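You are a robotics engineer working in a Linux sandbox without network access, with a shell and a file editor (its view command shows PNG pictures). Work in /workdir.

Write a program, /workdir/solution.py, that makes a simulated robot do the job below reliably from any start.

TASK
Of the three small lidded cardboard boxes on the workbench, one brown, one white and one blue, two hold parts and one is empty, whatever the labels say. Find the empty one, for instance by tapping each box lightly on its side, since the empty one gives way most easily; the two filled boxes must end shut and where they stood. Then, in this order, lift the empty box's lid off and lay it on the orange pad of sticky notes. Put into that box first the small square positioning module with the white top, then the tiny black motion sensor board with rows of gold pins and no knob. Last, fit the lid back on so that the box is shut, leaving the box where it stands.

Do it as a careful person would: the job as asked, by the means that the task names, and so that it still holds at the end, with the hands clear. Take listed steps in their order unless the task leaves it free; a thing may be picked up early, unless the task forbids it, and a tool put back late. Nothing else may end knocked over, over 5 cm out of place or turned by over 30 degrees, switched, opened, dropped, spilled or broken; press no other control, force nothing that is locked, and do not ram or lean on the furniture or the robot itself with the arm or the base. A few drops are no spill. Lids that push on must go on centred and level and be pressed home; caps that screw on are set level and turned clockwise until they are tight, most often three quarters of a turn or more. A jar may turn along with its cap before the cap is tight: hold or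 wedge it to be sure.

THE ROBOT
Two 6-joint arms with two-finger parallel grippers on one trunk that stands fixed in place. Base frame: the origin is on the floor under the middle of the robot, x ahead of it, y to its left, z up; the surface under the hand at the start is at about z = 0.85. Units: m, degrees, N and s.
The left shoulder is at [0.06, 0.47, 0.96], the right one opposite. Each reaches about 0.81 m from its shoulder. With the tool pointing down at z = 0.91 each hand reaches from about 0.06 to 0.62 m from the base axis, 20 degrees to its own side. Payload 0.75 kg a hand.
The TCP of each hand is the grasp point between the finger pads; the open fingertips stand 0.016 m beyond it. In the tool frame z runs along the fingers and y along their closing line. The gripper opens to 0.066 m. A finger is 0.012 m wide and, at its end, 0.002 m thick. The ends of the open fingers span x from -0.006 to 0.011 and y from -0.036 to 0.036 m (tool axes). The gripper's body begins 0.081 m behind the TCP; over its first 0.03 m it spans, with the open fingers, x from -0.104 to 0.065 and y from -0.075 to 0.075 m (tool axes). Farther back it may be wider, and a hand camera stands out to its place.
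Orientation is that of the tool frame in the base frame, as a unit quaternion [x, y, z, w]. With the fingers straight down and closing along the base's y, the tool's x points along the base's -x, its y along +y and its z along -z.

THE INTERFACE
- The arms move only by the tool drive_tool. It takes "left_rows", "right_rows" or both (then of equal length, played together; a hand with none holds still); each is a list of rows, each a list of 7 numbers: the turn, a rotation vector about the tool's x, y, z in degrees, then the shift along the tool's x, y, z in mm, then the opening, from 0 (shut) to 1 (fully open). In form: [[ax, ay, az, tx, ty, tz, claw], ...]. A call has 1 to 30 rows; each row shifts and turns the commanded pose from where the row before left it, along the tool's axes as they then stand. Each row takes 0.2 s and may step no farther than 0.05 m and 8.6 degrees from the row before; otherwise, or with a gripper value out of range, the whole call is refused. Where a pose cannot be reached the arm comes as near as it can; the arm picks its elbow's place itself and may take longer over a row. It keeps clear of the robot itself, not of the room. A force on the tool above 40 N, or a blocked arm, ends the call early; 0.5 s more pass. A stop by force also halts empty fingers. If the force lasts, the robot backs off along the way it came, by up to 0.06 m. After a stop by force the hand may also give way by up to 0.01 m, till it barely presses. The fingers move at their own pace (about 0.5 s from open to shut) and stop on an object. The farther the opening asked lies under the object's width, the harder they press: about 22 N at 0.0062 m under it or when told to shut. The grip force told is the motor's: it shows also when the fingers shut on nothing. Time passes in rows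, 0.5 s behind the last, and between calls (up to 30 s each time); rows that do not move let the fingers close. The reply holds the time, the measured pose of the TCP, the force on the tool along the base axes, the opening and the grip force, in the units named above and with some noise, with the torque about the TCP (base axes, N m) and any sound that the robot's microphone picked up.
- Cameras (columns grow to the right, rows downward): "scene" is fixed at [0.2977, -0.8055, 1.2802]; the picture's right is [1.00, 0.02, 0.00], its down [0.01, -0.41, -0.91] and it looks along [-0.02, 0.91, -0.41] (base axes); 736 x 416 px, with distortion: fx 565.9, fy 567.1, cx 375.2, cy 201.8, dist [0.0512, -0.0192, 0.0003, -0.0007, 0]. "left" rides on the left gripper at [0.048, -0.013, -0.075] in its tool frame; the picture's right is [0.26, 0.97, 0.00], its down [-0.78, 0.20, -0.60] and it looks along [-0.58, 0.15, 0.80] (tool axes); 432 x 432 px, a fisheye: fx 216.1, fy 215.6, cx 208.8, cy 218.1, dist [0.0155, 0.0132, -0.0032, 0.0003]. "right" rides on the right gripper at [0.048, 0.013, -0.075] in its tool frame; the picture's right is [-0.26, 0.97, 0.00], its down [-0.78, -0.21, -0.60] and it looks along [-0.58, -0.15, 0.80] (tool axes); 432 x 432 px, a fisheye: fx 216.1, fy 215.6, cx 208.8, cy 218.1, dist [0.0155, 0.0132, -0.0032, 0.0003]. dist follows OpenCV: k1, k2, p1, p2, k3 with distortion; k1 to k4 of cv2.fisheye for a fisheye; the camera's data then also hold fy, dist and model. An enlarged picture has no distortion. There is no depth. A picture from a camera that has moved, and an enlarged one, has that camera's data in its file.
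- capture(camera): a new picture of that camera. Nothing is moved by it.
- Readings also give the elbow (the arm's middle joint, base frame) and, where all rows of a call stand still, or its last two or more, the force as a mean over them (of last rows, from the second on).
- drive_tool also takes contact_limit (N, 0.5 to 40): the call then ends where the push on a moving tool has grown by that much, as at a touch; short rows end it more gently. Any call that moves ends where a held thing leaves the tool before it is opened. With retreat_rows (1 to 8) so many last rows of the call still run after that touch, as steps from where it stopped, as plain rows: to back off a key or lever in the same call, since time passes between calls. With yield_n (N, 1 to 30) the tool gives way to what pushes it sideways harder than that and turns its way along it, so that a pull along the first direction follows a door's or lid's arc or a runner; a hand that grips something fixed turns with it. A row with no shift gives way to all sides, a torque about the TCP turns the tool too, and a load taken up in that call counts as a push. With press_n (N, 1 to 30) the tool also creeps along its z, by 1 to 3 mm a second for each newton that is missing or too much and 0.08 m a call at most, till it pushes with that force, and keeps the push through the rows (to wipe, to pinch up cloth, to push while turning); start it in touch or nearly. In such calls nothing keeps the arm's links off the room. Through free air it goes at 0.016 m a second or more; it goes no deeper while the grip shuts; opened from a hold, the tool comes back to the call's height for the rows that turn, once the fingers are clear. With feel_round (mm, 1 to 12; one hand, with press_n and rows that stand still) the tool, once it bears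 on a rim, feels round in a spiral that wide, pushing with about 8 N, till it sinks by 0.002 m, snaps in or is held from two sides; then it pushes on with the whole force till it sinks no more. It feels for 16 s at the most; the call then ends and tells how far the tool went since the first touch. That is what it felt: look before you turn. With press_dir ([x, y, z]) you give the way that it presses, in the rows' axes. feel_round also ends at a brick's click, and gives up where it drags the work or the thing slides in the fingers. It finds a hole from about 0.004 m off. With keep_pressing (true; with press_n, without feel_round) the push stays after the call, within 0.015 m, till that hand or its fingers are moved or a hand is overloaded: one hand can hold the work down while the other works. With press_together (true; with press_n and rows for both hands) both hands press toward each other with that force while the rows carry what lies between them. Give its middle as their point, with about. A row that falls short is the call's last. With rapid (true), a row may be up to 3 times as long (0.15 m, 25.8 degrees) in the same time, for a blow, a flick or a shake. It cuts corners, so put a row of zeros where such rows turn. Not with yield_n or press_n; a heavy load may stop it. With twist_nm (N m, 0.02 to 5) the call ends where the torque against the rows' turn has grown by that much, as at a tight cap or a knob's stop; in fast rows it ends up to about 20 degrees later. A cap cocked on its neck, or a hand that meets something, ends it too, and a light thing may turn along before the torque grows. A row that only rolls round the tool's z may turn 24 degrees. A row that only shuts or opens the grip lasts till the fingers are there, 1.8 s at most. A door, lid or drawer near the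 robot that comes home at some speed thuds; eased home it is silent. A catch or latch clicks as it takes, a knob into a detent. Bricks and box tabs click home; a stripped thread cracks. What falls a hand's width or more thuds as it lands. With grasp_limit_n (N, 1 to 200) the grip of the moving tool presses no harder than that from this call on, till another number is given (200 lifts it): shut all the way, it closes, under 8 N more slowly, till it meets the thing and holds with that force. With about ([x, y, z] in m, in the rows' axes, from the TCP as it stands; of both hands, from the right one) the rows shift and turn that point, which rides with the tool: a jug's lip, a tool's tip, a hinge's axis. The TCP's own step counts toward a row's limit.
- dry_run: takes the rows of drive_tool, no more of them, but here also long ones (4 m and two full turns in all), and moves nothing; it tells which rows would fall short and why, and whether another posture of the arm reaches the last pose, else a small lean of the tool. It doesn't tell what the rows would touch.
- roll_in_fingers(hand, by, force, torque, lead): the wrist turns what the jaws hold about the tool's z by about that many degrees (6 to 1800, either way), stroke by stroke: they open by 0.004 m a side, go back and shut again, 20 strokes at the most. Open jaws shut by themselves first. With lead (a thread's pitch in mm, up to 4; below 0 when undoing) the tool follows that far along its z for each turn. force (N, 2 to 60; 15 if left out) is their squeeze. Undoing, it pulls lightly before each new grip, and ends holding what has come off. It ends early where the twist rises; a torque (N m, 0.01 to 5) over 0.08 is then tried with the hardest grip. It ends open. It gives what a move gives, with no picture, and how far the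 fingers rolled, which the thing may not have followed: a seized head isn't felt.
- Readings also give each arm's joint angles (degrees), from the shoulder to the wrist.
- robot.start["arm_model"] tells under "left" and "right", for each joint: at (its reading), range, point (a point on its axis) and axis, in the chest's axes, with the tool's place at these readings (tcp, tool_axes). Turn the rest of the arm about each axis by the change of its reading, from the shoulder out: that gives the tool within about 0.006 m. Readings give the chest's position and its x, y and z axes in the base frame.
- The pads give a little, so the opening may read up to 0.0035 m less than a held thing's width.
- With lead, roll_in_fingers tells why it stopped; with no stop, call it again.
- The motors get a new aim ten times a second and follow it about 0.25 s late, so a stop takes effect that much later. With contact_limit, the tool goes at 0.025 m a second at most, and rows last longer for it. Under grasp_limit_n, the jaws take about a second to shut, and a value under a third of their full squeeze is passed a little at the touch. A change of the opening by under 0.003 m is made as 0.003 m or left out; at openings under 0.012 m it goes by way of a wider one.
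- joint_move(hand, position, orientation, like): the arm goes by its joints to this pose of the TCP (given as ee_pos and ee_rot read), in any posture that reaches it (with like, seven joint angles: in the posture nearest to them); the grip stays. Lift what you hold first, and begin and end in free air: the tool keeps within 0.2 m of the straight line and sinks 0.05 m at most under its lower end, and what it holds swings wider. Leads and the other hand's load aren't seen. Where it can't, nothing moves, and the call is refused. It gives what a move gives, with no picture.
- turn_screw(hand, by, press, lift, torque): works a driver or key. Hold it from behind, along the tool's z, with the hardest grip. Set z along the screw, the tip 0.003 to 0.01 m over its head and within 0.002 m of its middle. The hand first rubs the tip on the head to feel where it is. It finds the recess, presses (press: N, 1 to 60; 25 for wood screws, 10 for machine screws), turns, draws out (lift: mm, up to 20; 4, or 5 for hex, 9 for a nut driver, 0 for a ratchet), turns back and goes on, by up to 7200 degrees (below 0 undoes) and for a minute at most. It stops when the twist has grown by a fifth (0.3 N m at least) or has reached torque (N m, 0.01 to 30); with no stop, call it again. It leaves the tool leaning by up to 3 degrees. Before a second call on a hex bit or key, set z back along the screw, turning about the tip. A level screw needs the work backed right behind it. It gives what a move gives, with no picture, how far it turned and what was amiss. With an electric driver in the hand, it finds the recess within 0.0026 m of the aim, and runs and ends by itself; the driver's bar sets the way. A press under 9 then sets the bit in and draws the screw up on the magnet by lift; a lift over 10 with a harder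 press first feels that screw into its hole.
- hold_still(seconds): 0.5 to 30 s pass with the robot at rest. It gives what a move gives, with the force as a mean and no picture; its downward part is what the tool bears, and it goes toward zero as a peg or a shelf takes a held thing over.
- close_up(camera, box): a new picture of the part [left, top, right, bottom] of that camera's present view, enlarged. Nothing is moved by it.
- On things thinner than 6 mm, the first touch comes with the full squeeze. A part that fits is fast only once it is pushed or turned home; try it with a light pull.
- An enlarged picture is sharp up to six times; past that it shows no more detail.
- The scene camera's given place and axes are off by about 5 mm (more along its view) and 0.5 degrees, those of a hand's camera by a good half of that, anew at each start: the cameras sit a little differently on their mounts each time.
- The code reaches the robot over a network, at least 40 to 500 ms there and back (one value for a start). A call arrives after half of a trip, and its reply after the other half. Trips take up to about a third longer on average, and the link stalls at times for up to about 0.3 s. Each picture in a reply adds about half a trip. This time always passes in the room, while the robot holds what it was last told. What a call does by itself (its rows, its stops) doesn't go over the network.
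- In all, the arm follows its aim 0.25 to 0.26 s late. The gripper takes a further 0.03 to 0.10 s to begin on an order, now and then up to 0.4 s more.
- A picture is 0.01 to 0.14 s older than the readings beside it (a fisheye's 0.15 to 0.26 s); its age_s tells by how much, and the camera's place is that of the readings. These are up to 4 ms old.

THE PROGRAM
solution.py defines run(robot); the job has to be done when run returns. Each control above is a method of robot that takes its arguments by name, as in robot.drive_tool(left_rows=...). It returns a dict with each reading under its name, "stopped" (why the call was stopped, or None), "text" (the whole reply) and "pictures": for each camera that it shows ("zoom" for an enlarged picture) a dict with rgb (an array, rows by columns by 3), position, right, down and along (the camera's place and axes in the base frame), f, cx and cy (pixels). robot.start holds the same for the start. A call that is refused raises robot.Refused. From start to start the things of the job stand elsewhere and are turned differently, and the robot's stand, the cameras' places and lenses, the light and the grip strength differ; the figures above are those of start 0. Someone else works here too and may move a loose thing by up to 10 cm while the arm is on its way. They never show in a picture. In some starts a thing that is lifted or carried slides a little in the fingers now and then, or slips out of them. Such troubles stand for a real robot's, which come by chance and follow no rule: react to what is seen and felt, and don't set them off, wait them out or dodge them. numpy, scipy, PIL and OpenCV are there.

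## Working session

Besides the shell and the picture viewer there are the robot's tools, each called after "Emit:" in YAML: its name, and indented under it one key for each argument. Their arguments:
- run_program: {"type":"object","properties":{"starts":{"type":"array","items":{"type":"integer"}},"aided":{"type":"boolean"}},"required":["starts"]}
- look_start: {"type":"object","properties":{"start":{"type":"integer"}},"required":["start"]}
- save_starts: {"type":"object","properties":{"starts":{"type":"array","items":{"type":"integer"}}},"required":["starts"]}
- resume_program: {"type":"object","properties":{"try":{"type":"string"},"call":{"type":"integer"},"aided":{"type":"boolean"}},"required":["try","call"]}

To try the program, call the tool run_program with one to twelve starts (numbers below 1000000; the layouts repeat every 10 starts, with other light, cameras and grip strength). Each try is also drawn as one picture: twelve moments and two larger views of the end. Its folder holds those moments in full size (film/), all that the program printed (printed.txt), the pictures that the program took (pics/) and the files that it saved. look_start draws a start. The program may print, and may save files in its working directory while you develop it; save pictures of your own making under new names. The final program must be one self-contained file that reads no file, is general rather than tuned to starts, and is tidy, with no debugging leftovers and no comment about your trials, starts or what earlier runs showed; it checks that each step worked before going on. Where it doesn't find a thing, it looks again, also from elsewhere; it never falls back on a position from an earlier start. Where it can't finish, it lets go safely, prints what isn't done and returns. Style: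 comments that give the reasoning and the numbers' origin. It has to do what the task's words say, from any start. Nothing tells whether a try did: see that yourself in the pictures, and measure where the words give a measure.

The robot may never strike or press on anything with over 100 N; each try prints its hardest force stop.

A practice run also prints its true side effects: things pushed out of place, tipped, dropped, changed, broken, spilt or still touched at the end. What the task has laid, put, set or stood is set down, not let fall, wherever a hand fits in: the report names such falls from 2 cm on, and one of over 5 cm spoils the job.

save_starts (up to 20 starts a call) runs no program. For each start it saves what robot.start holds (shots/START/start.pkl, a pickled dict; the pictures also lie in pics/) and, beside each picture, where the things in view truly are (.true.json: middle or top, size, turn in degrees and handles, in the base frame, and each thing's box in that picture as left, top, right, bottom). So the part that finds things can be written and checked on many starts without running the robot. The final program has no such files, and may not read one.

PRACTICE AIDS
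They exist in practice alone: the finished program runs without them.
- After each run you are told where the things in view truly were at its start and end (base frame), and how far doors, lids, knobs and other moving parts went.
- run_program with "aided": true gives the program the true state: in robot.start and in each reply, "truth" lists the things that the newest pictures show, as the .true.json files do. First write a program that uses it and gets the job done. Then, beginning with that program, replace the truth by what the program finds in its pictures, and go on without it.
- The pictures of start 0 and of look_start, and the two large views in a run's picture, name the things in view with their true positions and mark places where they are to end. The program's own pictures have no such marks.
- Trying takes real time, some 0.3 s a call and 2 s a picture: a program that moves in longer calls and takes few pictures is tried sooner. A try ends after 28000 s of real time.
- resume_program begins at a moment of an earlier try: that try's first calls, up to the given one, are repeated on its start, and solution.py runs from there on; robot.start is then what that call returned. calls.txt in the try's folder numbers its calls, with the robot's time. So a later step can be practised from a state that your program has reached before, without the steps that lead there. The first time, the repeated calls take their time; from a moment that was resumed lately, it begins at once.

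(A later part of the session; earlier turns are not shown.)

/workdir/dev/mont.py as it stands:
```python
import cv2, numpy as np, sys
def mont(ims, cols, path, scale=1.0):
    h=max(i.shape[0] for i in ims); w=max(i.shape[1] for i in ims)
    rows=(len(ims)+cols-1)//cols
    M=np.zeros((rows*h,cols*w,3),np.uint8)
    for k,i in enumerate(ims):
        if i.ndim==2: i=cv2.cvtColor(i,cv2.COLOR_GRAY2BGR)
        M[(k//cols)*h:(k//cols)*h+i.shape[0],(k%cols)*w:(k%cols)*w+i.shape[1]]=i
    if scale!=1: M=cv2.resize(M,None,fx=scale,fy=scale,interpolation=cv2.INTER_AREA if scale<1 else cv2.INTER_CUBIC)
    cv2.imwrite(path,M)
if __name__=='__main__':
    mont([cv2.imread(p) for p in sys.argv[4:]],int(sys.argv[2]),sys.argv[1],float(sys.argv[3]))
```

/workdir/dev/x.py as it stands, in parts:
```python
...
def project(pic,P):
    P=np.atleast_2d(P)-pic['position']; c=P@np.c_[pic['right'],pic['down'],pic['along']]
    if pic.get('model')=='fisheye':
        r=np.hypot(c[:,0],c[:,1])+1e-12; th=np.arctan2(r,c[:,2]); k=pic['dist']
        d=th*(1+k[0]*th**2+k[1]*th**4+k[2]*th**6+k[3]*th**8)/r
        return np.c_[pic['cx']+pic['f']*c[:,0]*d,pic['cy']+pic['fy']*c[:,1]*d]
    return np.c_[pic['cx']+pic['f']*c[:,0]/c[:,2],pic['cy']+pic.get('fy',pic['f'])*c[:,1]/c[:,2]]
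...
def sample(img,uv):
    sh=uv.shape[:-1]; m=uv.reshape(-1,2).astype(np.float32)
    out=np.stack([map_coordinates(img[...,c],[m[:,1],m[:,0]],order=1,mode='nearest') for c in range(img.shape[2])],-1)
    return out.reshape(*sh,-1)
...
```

View /workdir/dev/m1.png

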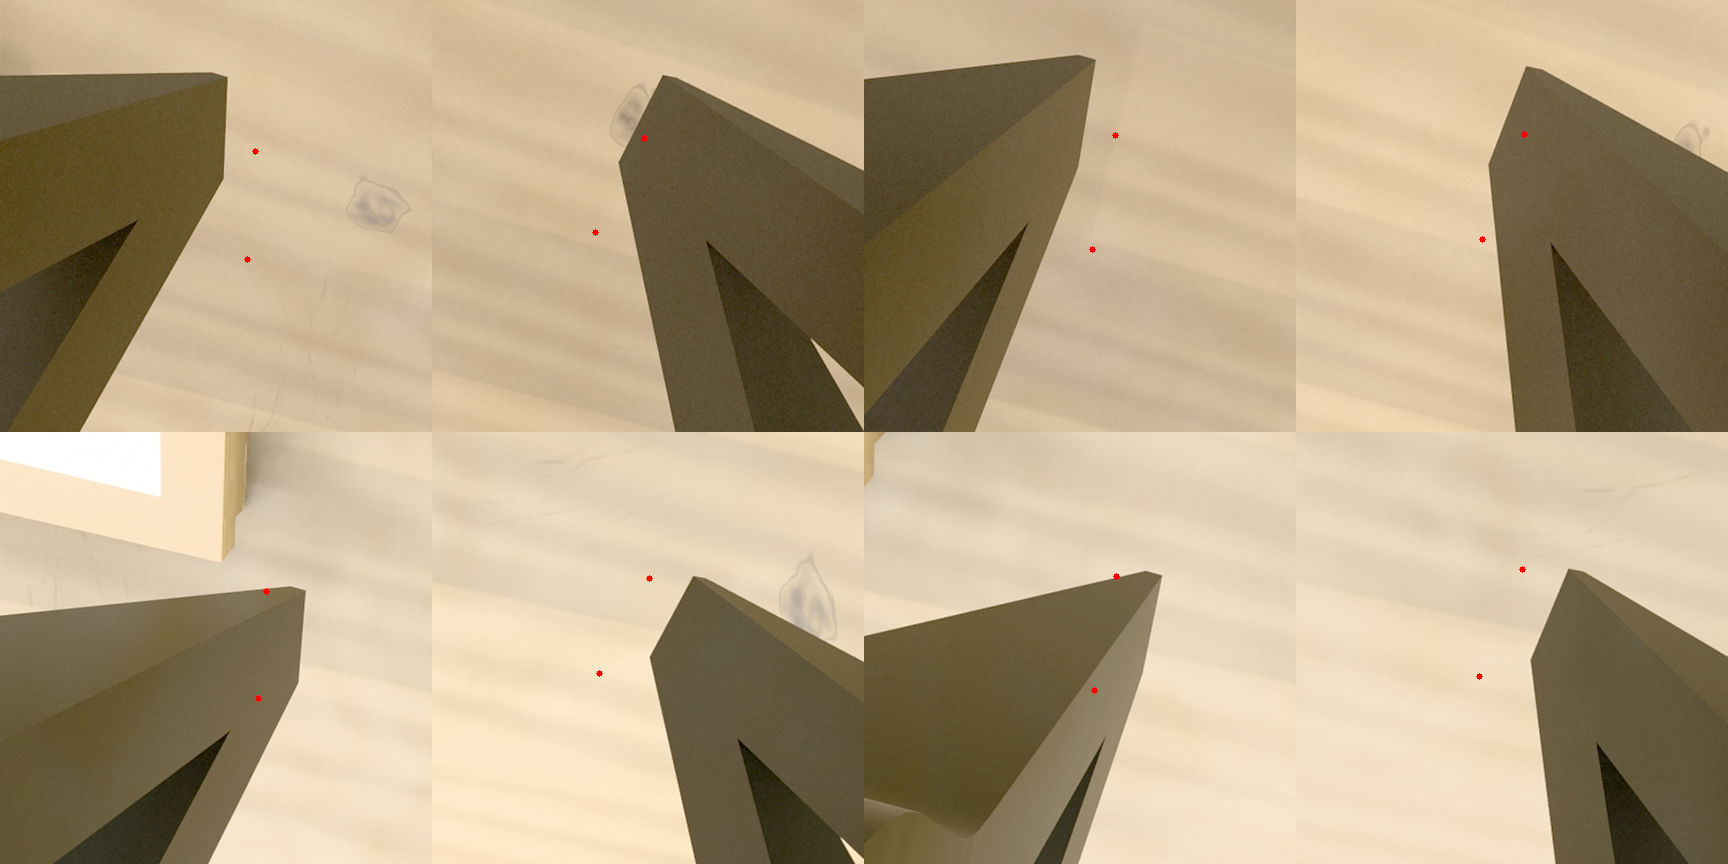

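```bash
cd /workdir/dev
cat > a3.py <<'E'
from x import *
import glob
def lines(pic,sy):
    g=pic['rgb'].astype(np.float32).mean(2); g=cv2.GaussianBlur(g,(0,0),.8)
    m=(g<0.5*np.percentile(g,80)).astype(np.uint8)
    cs,_=cv2.findContours(m,cv2.RETR_EXTERNAL,cv2.CHAIN_APPROX_NONE); c=max(cs,key=cv2.contourArea)
    P=cv2.approxPolyDP(c,4,True)[:,0].astype(float); c=c[:,0].astype(float)
    inner=[i for i in range(len(P)) if 30<P[i].min() and P[i].max()<400]
    A=min(inner,key=lambda i:P[i][1]+.3*sy*P[i][0])
    st=-1 if sy<0 else 1
    idx=[(A-st)%len(P),A,(A+st)%len(P),(A+2*st)%len(P)]
    L=[]
    for i,j in zip(idx,idx[1:]):
        a,b=P[i],P[j]; n=np.linalg.norm(b-a); d=(b-a)/n; N=np.array([d[1],-d[0]])
        u=np.linspace(22 if len(L)==0 else 6,min(n-6,150),30); uv=(b-u[:,None]*d) if len(L)==0 else a+u[:,None]*d
        s=np.arange(-8,8.01,.25); pr=sample(g[...,None],uv[:,None]+N*s[None,:,None])[...,0]
        G=abs(gaussian_filter1d(pr,3,axis=1,order=1)); k=G.argmax(1); Q=uv+N*s[k][:,None]
        vx,vy,x0,y0=cv2.fitLine(Q.astype(np.float32),cv2.DIST_HUBER,0,.01,.01).ravel(); L.append(np.cross([x0,y0,1],[x0+vx,y0+vy,1]))
    return [l/np.hypot(*l[:2]) for l in L]
data=[]
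for f in sorted(glob.glob('../runs/009*/log.pkl')):
    Lg=pickle.load(open(f,'rb'))
    for h in(0,4):
        obs=[]
        for e in Lg[h:h+4]:
            sy=int(e['tag'].split()[1]); pic=e['pic']
            try: obs.append((pic,sy,e['last'][e['cam']+'_grip_width'],e['p'],e['R'],lines(pic,sy)))
            except Exception as ex: print(f,e['tag'],ex)
        data.append((f[-14:-8],e['cam'],obs))
def model(m,sy,w):
    xa,xb,al,be,ga,th,dw=m; y=w/2+dw
    A=np.array([xa,y,.016]); Bp=np.array([xb,y,.016]); A2=A+[0,th,0]
    S=np.array([[A2,A2+np.array([be,ga,-1])*.015],[A,Bp],[Bp,Bp+np.array([-al,0,-1])*.015]]); S[...,1]*=sy; return S
def res(x):
    m=np.r_[x[0],x[0]-x[1],x[2],x[2],x[3],x[4],x[5]]; out=[]
    for k,(n,h,obs) in enumerate(data):
        d=x[6+6*k:12+6*k]; D=Rot.from_rotvec(d[3:]).as_matrix()
        for pic,sy,w,p,R,L in obs:
            S=model(m,sy,w)
            for s,l in zip(S,L):
                uv=project(pic,(s@D.T+d[:3])@R.T+p); out+=list(uv@l[:2]+l[2])
        out+=list(d[:3]/.003*.5)+list(d[3:]/.005*.5)
    return np.array(out)
x0=np.r_[.006,.012,.3,.3,.002,0,np.zeros(6*len(data))]
o=least_squares(res,x0,loss='soft_l1',x_scale='jac',max_nfev=40); print(o.x[:6],np.median(abs(o.fun)),np.percentile(abs(o.fun),95))
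for k,(n,h,obs) in enumerate(data):
    d=o.x[6+6*k:12+6*k]; pic,_,_,p,R,_=obs[0]; print(n,h,np.round(d[:3]*1000,1),np.round(np.degrees(d[3:]),2),R.T@(pic['position']-p),R.T@pic['along'],[o_[2] for o_ in obs[::2]])
E
python3 a3.py
```

```text
[ 0.0088  0.0104  0.1784  0.5476 -0.0002  0.    ] 0.8777449722255508 7.48079827034725
start0 left [ 5.2 -3.1 -1.5] [-1.56 -0.43 -1.05] [ 0.0489 -0.0129 -0.0744] [-0.5763  0.1535  0.8028] [0.066, 0.03]
start0 right [-1.5  1.  -3. ] [ 0.12 -1.94 -0.6 ] [ 0.0483  0.0127 -0.0747] [-0.5785 -0.1525  0.8014] [0.066, 0.03]
start1 left [-0.6  3.7 -0.2] [-0.54 -1.36 -0.15] [ 0.0476 -0.0121 -0.0744] [-0.5767  0.1538  0.8024] [0.0659, 0.03]
start1 right [ 2.7 -1.1 -4.5] [ 1.15 -0.21 -0.02] [ 0.0486  0.013  -0.0749] [-0.5776 -0.1524  0.802 ] [0.0659, 0.03]
start2 left [ 3.9 -4.2 -5.7] [-0.72 -5.59 -0.02] [ 0.0492 -0.0121 -0.0744] [-0.5759  0.1525  0.8031] [0.066, 0.03]
start2 right [-1.3  1.   4.5] [ 0.74 -1.46  0.05] [ 0.0486  0.0124 -0.0749] [-0.5765 -0.1528  0.8026] [0.066, 0.03]
start3 left [-1.8 -0.9  2.8] [-1.02 -1.35 -0.14] [ 0.0487 -0.0117 -0.0743] [-0.5762  0.151   0.8033] [0.0659, 0.03]
start3 right [ 1.7  3.1 -3.5] [ 0.96 -2.12 -0.15] [ 0.0487  0.0125 -0.0748] [-0.5749 -0.1547  0.8035] [0.0659, 0.03]
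start4 left [-1.6  4.4  5.7] [-1.41 -0.69 -0.36] [ 0.0478 -0.0115 -0.0745] [-0.5769  0.155   0.802 ] [0.0661, 0.03]
start4 right [-1.1 -2.6  3.3] [ 0.92 -0.61 -0.28] [ 0.0487  0.0129 -0.0748] [-0.5779 -0.1491  0.8024] [0.0661, 0.03]
start5 left [0.6 0.1 0.1] [-0.59 -0.82 -0.23] [ 0.0491 -0.012  -0.0746] [-0.575   0.1539  0.8036] [0.066, 0.03]
start5 right [ 2.4 -1.   0.8] [ 0.87 -0.06  0.11] [ 0.0485  0.0123 -0.0748] [-0.576  -0.1515  0.8033] [0.066, 0.03]
start6 left [1.9 1.5 3.9] [-1.48 -0.62 -0.25] [ 0.0495 -0.0131 -0.0743] [-0.5763  0.1522  0.803 ] [0.066, 0.0299]
start6 right [-1.6 -0.8  0.4] [ 0.32 -0.77 -0.05] [ 0.0477  0.0122 -0.0749] [-0.5768 -0.152   0.8026] [0.066, 0.0299]
start7 left [ 0.5  1.9 -2. ] [-0.9  -0.24  0.02] [ 0.0479 -0.0114 -0.0743] [-0.5757  0.1544  0.803 ] [0.066, 0.03]
start7 right [-2.7 -0.6  5.1] [ 0.08  0.31 -0.49] [ 0.0488  0.0133 -0.075 ] [-0.5762 -0.1525  0.8029] [0.066, 0.03]
start8 left [-1.2 -0.   6.2] [-0.62 -1.33 -0.08] [ 0.0495 -0.0132 -0.0743] [-0.5773  0.1547  0.8017] [0.0659, 0.0301]
start8 right [ 3.6  1.6 -2.5] [ 0.24 -0.52 -0.42] [ 0.0479  0.0123 -0.0747] [-0.5785 -0.1505  0.8017] [0.0659, 0.0301]
start9 left [-3.1  0.8  4. ] [-0.6  -1.4   0.31] [ 0.0483 -0.0138 -0.0747] [-0.5768  0.1528  0.8024] [0.066, 0.03]
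start9 right [-4.8 -1.1  2.3] [ 0.   -1.07 -0.6 ] [ 0.0478  0.013  -0.0747] [-0.578  -0.1522  0.8018] [0.066, 0.03]
```

```bash
cd /workdir/dev; python3 - <<'E'
from x import *
for side in('left','right'):
    P=[];C=[]
    for s in range(20):
        d=pickle.load(open(f'../shots/{s}/start.pkl','rb')); pic=d['pictures'][side]; R=Rot.from_quat(d[side+'_ee_rot']).as_matrix()
        P.append(R.T@(pic['position']-d[side+'_ee_pos'])); C.append(R.T@np.c_[pic['right'],pic['down'],pic['along']])
    print(side,np.mean(P,0)*1000,np.std(P,0)*1000); print(np.mean(C,0).T,np.std(C,0).max())
E
python3 - <<'E'
import re
s=open('/workdir/dev/a3.py').read()
s=s[:s.index('def model')]
s+='''
MP={'left':np.array([.0481,-.0128,-.0748]),'right':np.array([.0481,.0128,-.0748])}
MC={'left':np.array([[.2560,.9667,0],[-.7763,.2055,-.5959],[-.5761,.1525,.8030]]).T,'right':np.array([[-.2560,.9667,0],[-.7763,-.2055,-.5959],[-.5761,-.1525,.8030]]).T}
def model(m,sy,w):
    xa,wd,al,ay,be,ga,th,dw,asym=m; y=w/2+dw; xa=xa+asym*sy
    A=np.array([xa,y,.016]); Bp=np.array([xa-wd,y,.016]); A2=A+[0,th,0]
    S=np.array([[A2,A2+np.array([be,ga,-1])*.015],[A,Bp],[Bp,Bp+np.array([-al,ay,-1])*.015]]); S[...,1]*=sy; return S
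NM=9
def res(x):
    m=x[:NM]; out=[]
    for k,(n,h,obs) in enumerate(data):
        d=x[NM+6*k:NM+6+6*k]; D=Rot.from_rotvec(d[3:]).as_matrix()
        for pic,sy,w,p,R,L in obs:
            S=model(m,sy,w)
            for s,l in zip(S,L):
                c=((s-MP[h])@D.T+d[:3])@MC[h]; uv=c[:,:2]/c[:,2:]*pic['f']+[pic['cx'],pic['cy']]; out+=list(uv@l[:2]+l[2])
        out+=list(d[:3]/.003*.3)+list(d[3:]/.005*.3)
    return np.array(out)
x0=np.r_[.006,.012,.3,0,.3,.3,.002,0,0,np.zeros(6*len(data))]
o=least_squares(res,x0,loss='soft_l1',x_scale='jac',max_nfev=60); print(o.x[:NM].round(5).tolist(),np.median(abs(o.fun)),np.percentile(abs(o.fun),95))
for k,(n,h,obs) in enumerate(data):
    d=o.x[NM+6*k:NM+6+6*k]; print(n,h,np.round(d[:3]*1000,1),np.round(np.degrees(d[3:]),2),np.round(abs(o.fun[30*k:30*k+24]).max(),1))
'''
open('/workdir/dev/a4.py','w').write(s)
E
python3 a4.py
```

```text
left [ 48.3355 -12.4866 -74.4457] [0.6988 0.8868 0.2038]
[[ 0.2563  0.9666  0.0001]
 [-0.7757  0.2058 -0.5966]
 [-0.5767  0.1528  0.8025]] 0.0011678244207860072
right [ 48.3652  12.7184 -74.9198] [0.4004 0.3191 0.1619]
[[-0.2557  0.9668 -0.0003]
 [-0.776  -0.2054 -0.5963]
 [-0.5765 -0.1522  0.8028]] 0.0012446264911917884
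[0.00771, 0.00987, 0.31942, 0.08388, 0.25621, 0.3534, 0.00203, -8e-05, -2e-05] 0.35398933489938944 4.661792137603335
start0 left [ 3.4 -3.  -3.1] [-0.2   0.98 -0.26] 30.8
start0 right [ 0.5  1.6 -2.4] [ 0.42 -1.14 -0.32] 197.0
start1 left [ 0.4  2.3 -0.8] [-0.26 -0.13 -0.32] 15.3
start1 right [ 1.7 -1.3 -5.4] [ 0.28  0.79 -0.16] 10.5
start2 left [ 7.8 -5.3 -2.7] [-0.41 -3.76  0.05] 15.0
start2 right [-1.5  2.   4.4] [ 0.43 -0.05  0.08] 5.4
start3 left [-2.  -2.4  2.2] [-0.45 -0.15 -0.14] 5.5
start3 right [ 3.4  3.8 -2.7] [ 0.49 -1.38 -0.3 ] 10.1
start4 left [-1.1  2.7  5.1] [-0.34 -0.03 -0.07] 4.8
start4 right [-1.  -2.6  3. ] [ 0.6  -0.03 -0.19] 4.7
start5 left [-0.4 -0.9 -0.5] [-0.05  0.26 -0.18] 8.9
start5 right [ 0.5  0.  -0.8] [0.4  1.36 0.25] 8.3
start6 left [0.1 1.3 2.5] [-0.54  0.61 -0.13] 8.2
start6 right [-1.1 -0.3  0. ] [0.02 0.16 0.05] 11.2
start7 left [ 1.2  0.1 -2.9] [-0.38  0.01  0.12] 7.1
start7 right [-3.8 -1.   4.3] [ 0.18  0.68 -0.27] 2.7
start8 left [-2.2  0.   5.7] [-0.15  0.02 -0.01] 7.0
start8 right [ 2.6  1.7 -3.9] [-0.06  1.2  -0.18] 6.8
start9 left [-3.2  1.9  3.5] [-0.09  0.08  0.16] 7.2
start9 right [-3.9 -1.   2.1] [ 0.21 -0.16 -0.2 ] 6.9
```

```bash
cd /workdir/dev; cat >> a4.py <<'E'
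F=o.fun.reshape(-1,30)[:,:24].reshape(-1,4,6)
print(np.round(np.median(F[0::2],0),1)); print(np.round(np.median(F[1::2],0),1)); print(np.round(F[6],1)); print(np.round(F[9],1))
from mont import mont
ims=[]
for k in(6,9):
  for pic,sy,w,p,R,L in data[k][2]:
    im=pic['rgb'][...,::-1].copy(); im=(255*(im/255.)**.55).astype(np.uint8)
    for l in L:
        p0=-l[2]*l[:2]; d=np.array([l[1],-l[0]])*1000; cv2.line(im,tuple((p0-d).astype(int)),tuple((p0+d).astype(int)),(0,0,255),1)
    ims.append(im)
mont(ims,4,'m1.png',.7)
E
python3 a4.py | tail -16
```

```text
[[ 0.3 -2.3  1.   0.1  0.  -0.3]
 [ 0.2 -3.2 -0.1  0.   0.2 -0.4]
 [-0.2  7.1  0.1 -0.9 -0.7  0.2]
 [-0.2  0.3  0.1  0.  -0.1  0.6]]
[[ 0.4 -2.5  0.2 -0.1  0.1 -0.7]
 [ 0.2 -1.6  1.   0.  -0.  -0.3]
 [-0.3  1.3 -0.1 -0.2 -0.   0.8]
 [ 0.   5.2  0.5 -0.6 -0.7  0.7]]
[[ 0.6 -1.1  1.   0.1  0.3 -0.7]
 [-0.1  0.6 -0.6 -0.2  0.2 -1. ]
 [-0.   5.5 -0.  -0.8 -0.7 -0.1]
 [-0.5 -0.2  0.1  0.4 -0.3  0.1]]
[[ 1.  -4.7  0.   0.   0.5 -0.7]
 [-0.2  2.2  1.2  0.1 -0.2 -0.8]
 [-0.3  3.7  0.1 -0.1 -0.1  0.1]
 [-0.3 -0.7  0.6 -0.6 -0.6  0.7]]
```

View /workdir/dev/m1.png

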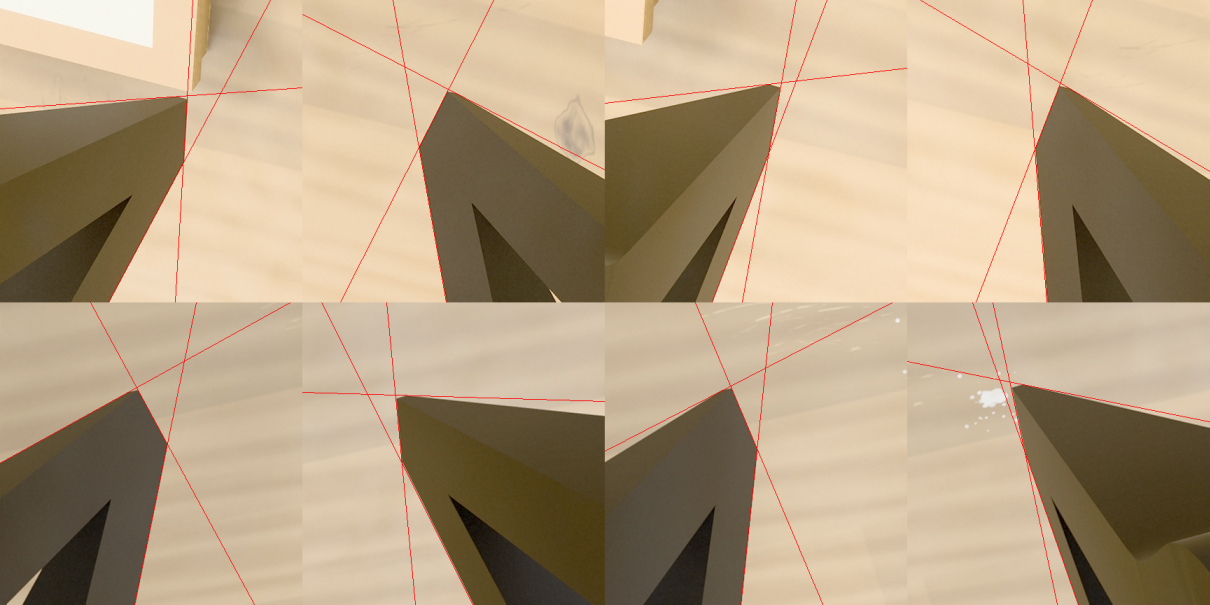

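```bash
cd /workdir/dev; python3 - <<'E'
s=open('/workdir/dev/a4.py').read()
s=s[:s.index("o=least_squares")]
s+='''
def proj(pic,h,s,d):
    c=((s-MP[h])@Rot.from_rotvec(d[3:]).as_matrix().T+d[:3])@MC[h]; return c[:,:2]/c[:,2:]*pic['f']+[pic['cx'],pic['cy']]
x=x0
for rep in range(4):
    o=least_squares(res,x,loss='cauchy',x_scale='jac',max_nfev=25); x=o.x; print(o.x[:NM].round(5).tolist(),np.median(abs(o.fun)),np.percentile(abs(o.fun),95))
    for k,(n,h,obs) in enumerate(data):
        for pic,sy,w,p,R,L in obs:
            g=np.log(pic['rgb'].astype(np.float32).mean(2)+30)
            for i,s in enumerate(model(x[:NM],sy,w)):
                a,b=proj(pic,h,s,x[NM+6*k:NM+6+6*k]); d=(b-a)/np.linalg.norm(b-a); N=np.array([d[1],-d[0]])
                uv=a+np.linspace(.15,.88,30)[:,None]*(b-a); t=np.arange(-14,14.01,.25); pr=sample(pic['rgb'].astype(np.float32).mean(2)[...,None],uv[:,None]+N*t[None,:,None])[...,0]
                G=abs(gaussian_filter1d(pr,3,axis=1,order=1)); Q=uv+N*t[G.argmax(1)][:,None]
                vx,vy,x0,y0=cv2.fitLine(Q.astype(np.float32),cv2.DIST_HUBER,0,.01,.01).ravel(); l=np.cross([x0,y0,1],[x0+vx,y0+vy,1]); L[i]=l/np.hypot(*l[:2])
D=o.x[NM:].reshape(-1,6)
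for k,(n,h,obs) in enumerate(data):
    d=D[k]; print(n,h,np.round(d[:3]*1000,1),np.round(np.degrees(d[3:]),2),np.round(abs(o.fun[30*k:30*k+24]).max(),1))
F=o.fun.reshape(-1,30)[:,:24].reshape(-1,4,6)
print(np.round(np.median(F[0::2],0),1)); print(np.round(np.median(F[1::2],0),1))
'''
open('/workdir/dev/a5.py','w').write(s)
E
python3 a5.py
```

```text
[0.00601, 0.01193, 0.29628, 0.00099, 0.29966, 0.29908, 0.00201, 0.0, -0.0] 6.339017715618347 42.07092124506382
[0.00606, 0.01066, 0.28584, -0.01612, 0.24883, 0.2997, 0.00201, -0.00017, -4e-05] 1.1923370268269764 16.784420704357498
[0.00599, 0.0099, 0.16082, -0.03104, 0.22319, 0.37341, 0.00211, -0.00013, 1e-05] 0.5304144715714126 16.02119692432391
[0.0068, 0.0099, 0.33467, 0.08918, 0.2078, 0.42108, 0.00208, -0.00011, 1e-05] 0.31377396557772186 16.932632736863834
start0 left [ 4.8 -3.6 -0. ] [-1.09  0.22 -0.25] 15.9
start0 right [-0.2  1.1 -3.8] [ 0.16 -0.02 -0.38] 38.8
start1 left [ 1.5  2.5 -0.9] [-0.17 -0.2  -0.29] 0.8
start1 right [ 0.8 -0.   4.1] [-0.67 -0.07  0.92] 20.3
start2 left [ 0.4 -2.5  1. ] [-0.6  -0.53  0.01] 27.2
start2 right [-0.8  1.8  3.8] [0.34 0.13 0.07] 38.0
start3 left [ 0.  -4.4 -1.2] [-1.94 -0.04 -0.22] 49.5
start3 right [-1.6 -0.9 -0.5] [-1.16  0.61  0.34] 19.9
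start4 left [-0.8  3.1  4.4] [-0.01  0.42 -0.2 ] 0.7
start4 right [-1.3 -0.9  0.6] [ 0.36  0.38 -0.81] 23.0
start5 left [-0.5 -2.6  4.2] [ 0.05 -0.33 -1.2 ] 35.8
start5 right [ 3.  -0.4 -0.3] [0.11 0.35 0.24] 0.7
start6 left [1.8 1.8 2.6] [-0.27  0.18  0.01] 1.2
start6 right [-0.1 -0.4 -0.2] [-0.06  0.14  0.09] 1.3
start7 left [0.6 0.4 0.6] [ 0.44  0.15 -0.06] 22.6
start7 right [-2.3 -1.   4.5] [ 0.14  0.27 -0.21] 0.9
start8 left [-1.6  0.2  5.3] [-0.05  0.27  0.01] 8.0
start8 right [2.5 1.2 7.6] [ 2.1  -0.76  0.11] 25.9
start9 left [-2.5  2.3  2.9] [0.1  0.34 0.28] 44.8
start9 right [-3.2 -1.2  1.7] [ 0.05  0.   -0.2 ] 1.1
[[ 0.2  0.1  0.1 -0.2 -0.1 -0. ]
 [ 0.1  0.1  0.1 -0.2  0.1 -0. ]
 [-0.  -0.1  0.2 -0.7 -0.8 -0.2]
 [-0.3 -0.2  0.   0.4 -2.2  0. ]]
[[ 0.1  0.1 -0.1  0.1  0.  -0.4]
 [ 0.3  0.1  0.4 -0.2 -0.  -0.2]
 [-0.1 -0.2 -0.1  0.1  0.1  0.4]
 [-0.2 -0.   0.5 -0.3 -0.3 -8.5]]
```

```bash
cd /workdir/dev; python3 - <<'E'
s=open('a5.py').read()
s=s.replace("o=least_squares(res,x,loss='cauchy',x_scale='jac',max_nfev=25)","o=least_squares(res,x,loss='soft_l1',f_scale=[5,2,1,.5][rep],x_scale=XS,max_nfev=60,jac=JAC)")
s=s.replace("x=x0\n","""x=x0
XS=np.r_[.001,.001,.1,.1,.1,.1,.001,.001,.001,np.tile([.003]*3+[.005]*3,len(data))]
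def JAC(x):
    f=res(x); J=np.zeros((len(f),len(x)))
    for i in range(NM):
        y=x.copy(); y[i]+=1e-7; J[:,i]=(res(y)-f)/1e-7
    for i in range(6):
        y=x.copy(); y[NM+i::6]+=1e-7; g=(res(y)-f)/1e-7
        for k in range(len(data)): J[30*k:30*k+30,NM+6*k+i]=g[30*k:30*k+30]
    return J
""")
open('a5.py','w').write(s)
E
python3 a5.py
```

```text
[0.00742, 0.01002, 0.25948, 0.05935, 0.27138, 0.31849, 0.00144, 3e-05, -2e-05] 0.6231784729426171 4.4017813540546324
[0.00759, 0.00985, 0.34878, 0.09591, 0.20732, 0.42208, 0.00216, -0.00013, 0.0] 0.2294390162866817 0.761027533208748
[0.00759, 0.00985, 0.34842, 0.09598, 0.20588, 0.42558, 0.00215, -0.00013, 0.0] 0.221981587997313 0.7105225301871807
[0.00756, 0.00986, 0.34877, 0.09605, 0.20549, 0.42659, 0.00213, -0.00013, 0.0] 0.21091715887892803 0.764928310498331
start0 left [ 5.2 -2.5 -2.5] [ 0.05 -0.02 -0.15] 1.0
start0 right [-0.9  1.1 -3.9] [ 0.15 -0.02 -0.39] 0.8
start1 left [ 0.8  2.7 -1. ] [-0.06 -0.25 -0.27] 0.7
start1 right [ 3.1 -1.6 -5.2] [ 0.01  0.07 -0.1 ] 0.7
start2 left [ 2.5 -5.3 -6.3] [-0.26 -0.13 -0.21] 0.9
start2 right [-1.6  1.7  3.9] [0.28 0.15 0.06] 1.1
start3 left [-2.3 -2.   1.5] [-0.24  0.24 -0.01] 0.6
start3 right [ 1.4  3.4 -4.3] [ 0.22  0.09 -0.23] 1.0
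start4 left [-1.5  3.1  4.4] [ 0.03  0.4  -0.2 ] 0.8
start4 right [-1.2 -2.8  2.5] [ 0.41  0.21 -0.09] 0.8
start5 left [ 0.2 -0.4 -0.6] [ 0.22  0.01 -0.18] 0.9
start5 right [ 2.4 -0.4 -0.2] [0.15 0.24 0.26] 1.0
start6 left [1.1 1.7 2.6] [-0.34  0.14 -0.05] 1.2
start6 right [-0.8 -0.4 -0.2] [-0.08  0.11  0.08] 1.2
start7 left [ 1.5  0.6 -3.2] [-0.14 -0.01  0.21] 0.8
start7 right [-2.9 -1.2  4.4] [ 0.04  0.2  -0.28] 0.9
start8 left [-2.6  0.2  5.1] [-0.01  0.42  0.01] 6.6
start8 right [ 4.3  1.5 -3.4] [-0.21  0.29 -0.16] 1.2
start9 left [-3.3  2.4  3. ] [0.14 0.31 0.29] 0.8
start9 right [-3.9 -1.3  1.6] [-0.    0.02 -0.22] 0.8
[[ 0.6  0.1  0.8 -0.3  0.  -0.4]
 [ 0.   0.1 -0.  -0.   0.1 -0. ]
 [-0.   0.   0.7 -0.4 -0.3 -0. ]
 [-0.4 -0.3  0.1 -0.  -0.1  0.3]]
[[ 0.1  0.1  0.2  0.1 -0.   0. ]
 [ 0.4  0.2  0.6 -0.4 -0.1 -0.3]
 [-0.5 -0.3 -0.  -0.1  0.2  0.5]
 [-0.   0.   0.8 -0.4 -0.2  0.2]]
```

```bash
cd /workdir/dev; python3 - <<'E'
s=open('a5.py').read()
s=s.replace("xa,wd,al,ay,be,ga,th,dw,asym=m; y=w/2+dw; xa=xa+asym*sy","xa,wd,al,ay,be,ga,th,dw,dz=m; y=w/2+dw")
s=s.replace("A=np.array([xa,y,.016]); Bp=np.array([xa-wd,y,.016])","A=np.array([xa,y,.016-max(dz,0)]); Bp=np.array([xa-wd,y,.016+min(dz,0)])")
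s=s.replace("x0=np.r_[.006,.012,.3,0,.3,.3,.002,0,0,","x0=np.r_[.0076,.01,.35,.09,.2,.42,.002,0,0.0001,")
s+="\nprint(D[0::2].mean(0),D[1::2].mean(0))\n"
open('a5.py','w').write(s)
E
python3 a5.py | sed -n '4p;25,40p'
```

```text
[0.00776, 0.00985, 0.35083, 0.09591, 0.20344, 0.42594, 0.00215, -0.00013, 7e-05] 0.2179280108817565 0.7106683926196552
[[ 0.6  0.1  0.7 -0.2 -0.  -0.3]
 [ 0.   0.1  0.1 -0.1  0.1 -0.1]
 [-0.1  0.   0.7 -0.4 -0.3 -0.1]
 [-0.4 -0.3  0.2 -0.   0.   0.3]]
[[ 0.   0.1  0.2  0.  -0.  -0. ]
 [ 0.5  0.1  0.6 -0.4  0.  -0.3]
 [-0.5 -0.2  0.1 -0.3  0.2  0.5]
 [-0.  -0.   0.8 -0.3 -0.3  0.2]]
[ 0.0002  0.      0.0004 -0.0011 -0.0003 -0.0012] [-0.     -0.     -0.0004  0.0017  0.0003 -0.0019]
```

```bash
cd /workdir/dev
python3 - <<'E'
from x import *
L=pickle.load(open('/workdir/runs/004_start3/log.pkl','rb'))
d=L['start']; pic=d['pictures']['left']; R=Rot.from_quat(d['left_ee_rot']).as_matrix(); C=np.c_[pic['right'],pic['down'],pic['along']]
print('start',C.T@(pic['position']-d['left_ee_pos'])*1000)
v=[]
for e in L['log']:
    pic=e['pic']; C=np.c_[pic['right'],pic['down'],pic['along']]; v.append(C.T@(pic['position']-e['p'])*1000)
print(np.mean(v,0),np.std(v,0))
for s in range(20):
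    d=pickle.load(open(f'../shots/{s}/start.pkl','rb')); o=[]
    for side in('left','right'):
        pic=d['pictures'][side]; C=np.c_[pic['right'],pic['down'],pic['along']]; R=Rot.from_quat(d[side+'_ee_rot']).as_matrix(); o+=list(R.T@(pic['position']-d[side+'_ee_pos'])*1000)
    print(s,np.round(o,1),np.round(np.array(d['arm_model']['left']['tcp'])+d['chest position']-d['left_ee_pos'],4)*1000)
E
```

```text
start [  1.341    4.2965 -89.4398]
[ -0.3731   3.3448 -90.3148] [0.1224 0.1279 0.1772]
0 [ 48.9 -13.2 -74.7  48.3  12.2 -75.2] [-0.1  0.2 -0.3]
1 [ 47.6 -11.7 -74.7  48.5  13.1 -74.8] [-0.2  0.2  0. ]
2 [ 49.1 -12.  -74.2  48.7  12.2 -74.9] [ 0.1  0.1 -0.2]
3 [ 48.6 -11.4 -74.3  48.7  12.8 -74.8] [ 0.2 -0.1  0. ]
4 [ 47.9 -11.6 -74.3  48.5  12.9 -74.8] [ 0.   0.3 -0.2]
5 [ 49.  -12.5 -74.5  48.5  12.3 -75.3] [ 0.1 -0.1  0.1]
6 [ 49.5 -13.  -74.4  47.9  12.5 -74.9] [-0.2  0.4  0.2]
7 [ 48.  -11.4 -74.2  49.   12.9 -74.7] [-0.1 -0.2 -0.2]
8 [ 49.4 -13.1 -74.4  48.1  12.2 -75. ] [ 0.1 -0.1  0.2]
9 [ 48.  -13.8 -74.4  47.9  13.  -74.7] [ 0.  -0.2 -0.1]
10 [ 47.4 -13.6 -74.7  47.8  13.2 -74.7] [-0.1  0.1  0.4]
11 [ 47.5 -11.9 -73.9  48.8  12.9 -74.9] [0.2 0.1 0.2]
12 [ 48.4 -11.9 -74.3  48.5  12.6 -74.9] [-0.1  0.  -0.1]
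13 [ 49.  -13.9 -74.3  47.8  13.  -75. ] [-0.3  0.2  0.2]
14 [ 48.3 -11.8 -74.4  48.9  12.7 -74.9] [ 0.1  0.1 -0.2]
15 [ 48.5 -11.7 -74.6  48.6  12.8 -74.8] [0.  0.  0.2]
16 [ 47.2 -12.2 -74.7  48.4  13.2 -74.9] [0.1 0.2 0.1]
17 [ 47.3 -13.7 -74.5  47.9  12.9 -75. ] [ 0.  -0.1 -0.4]
18 [ 48.9 -13.8 -74.7  47.7  12.4 -74.8] [ 0.1 -0.1  0. ]
19 [ 47.9 -11.8 -74.5  48.7  12.7 -75.2] [ 0.1  0.1 -0.2]
```

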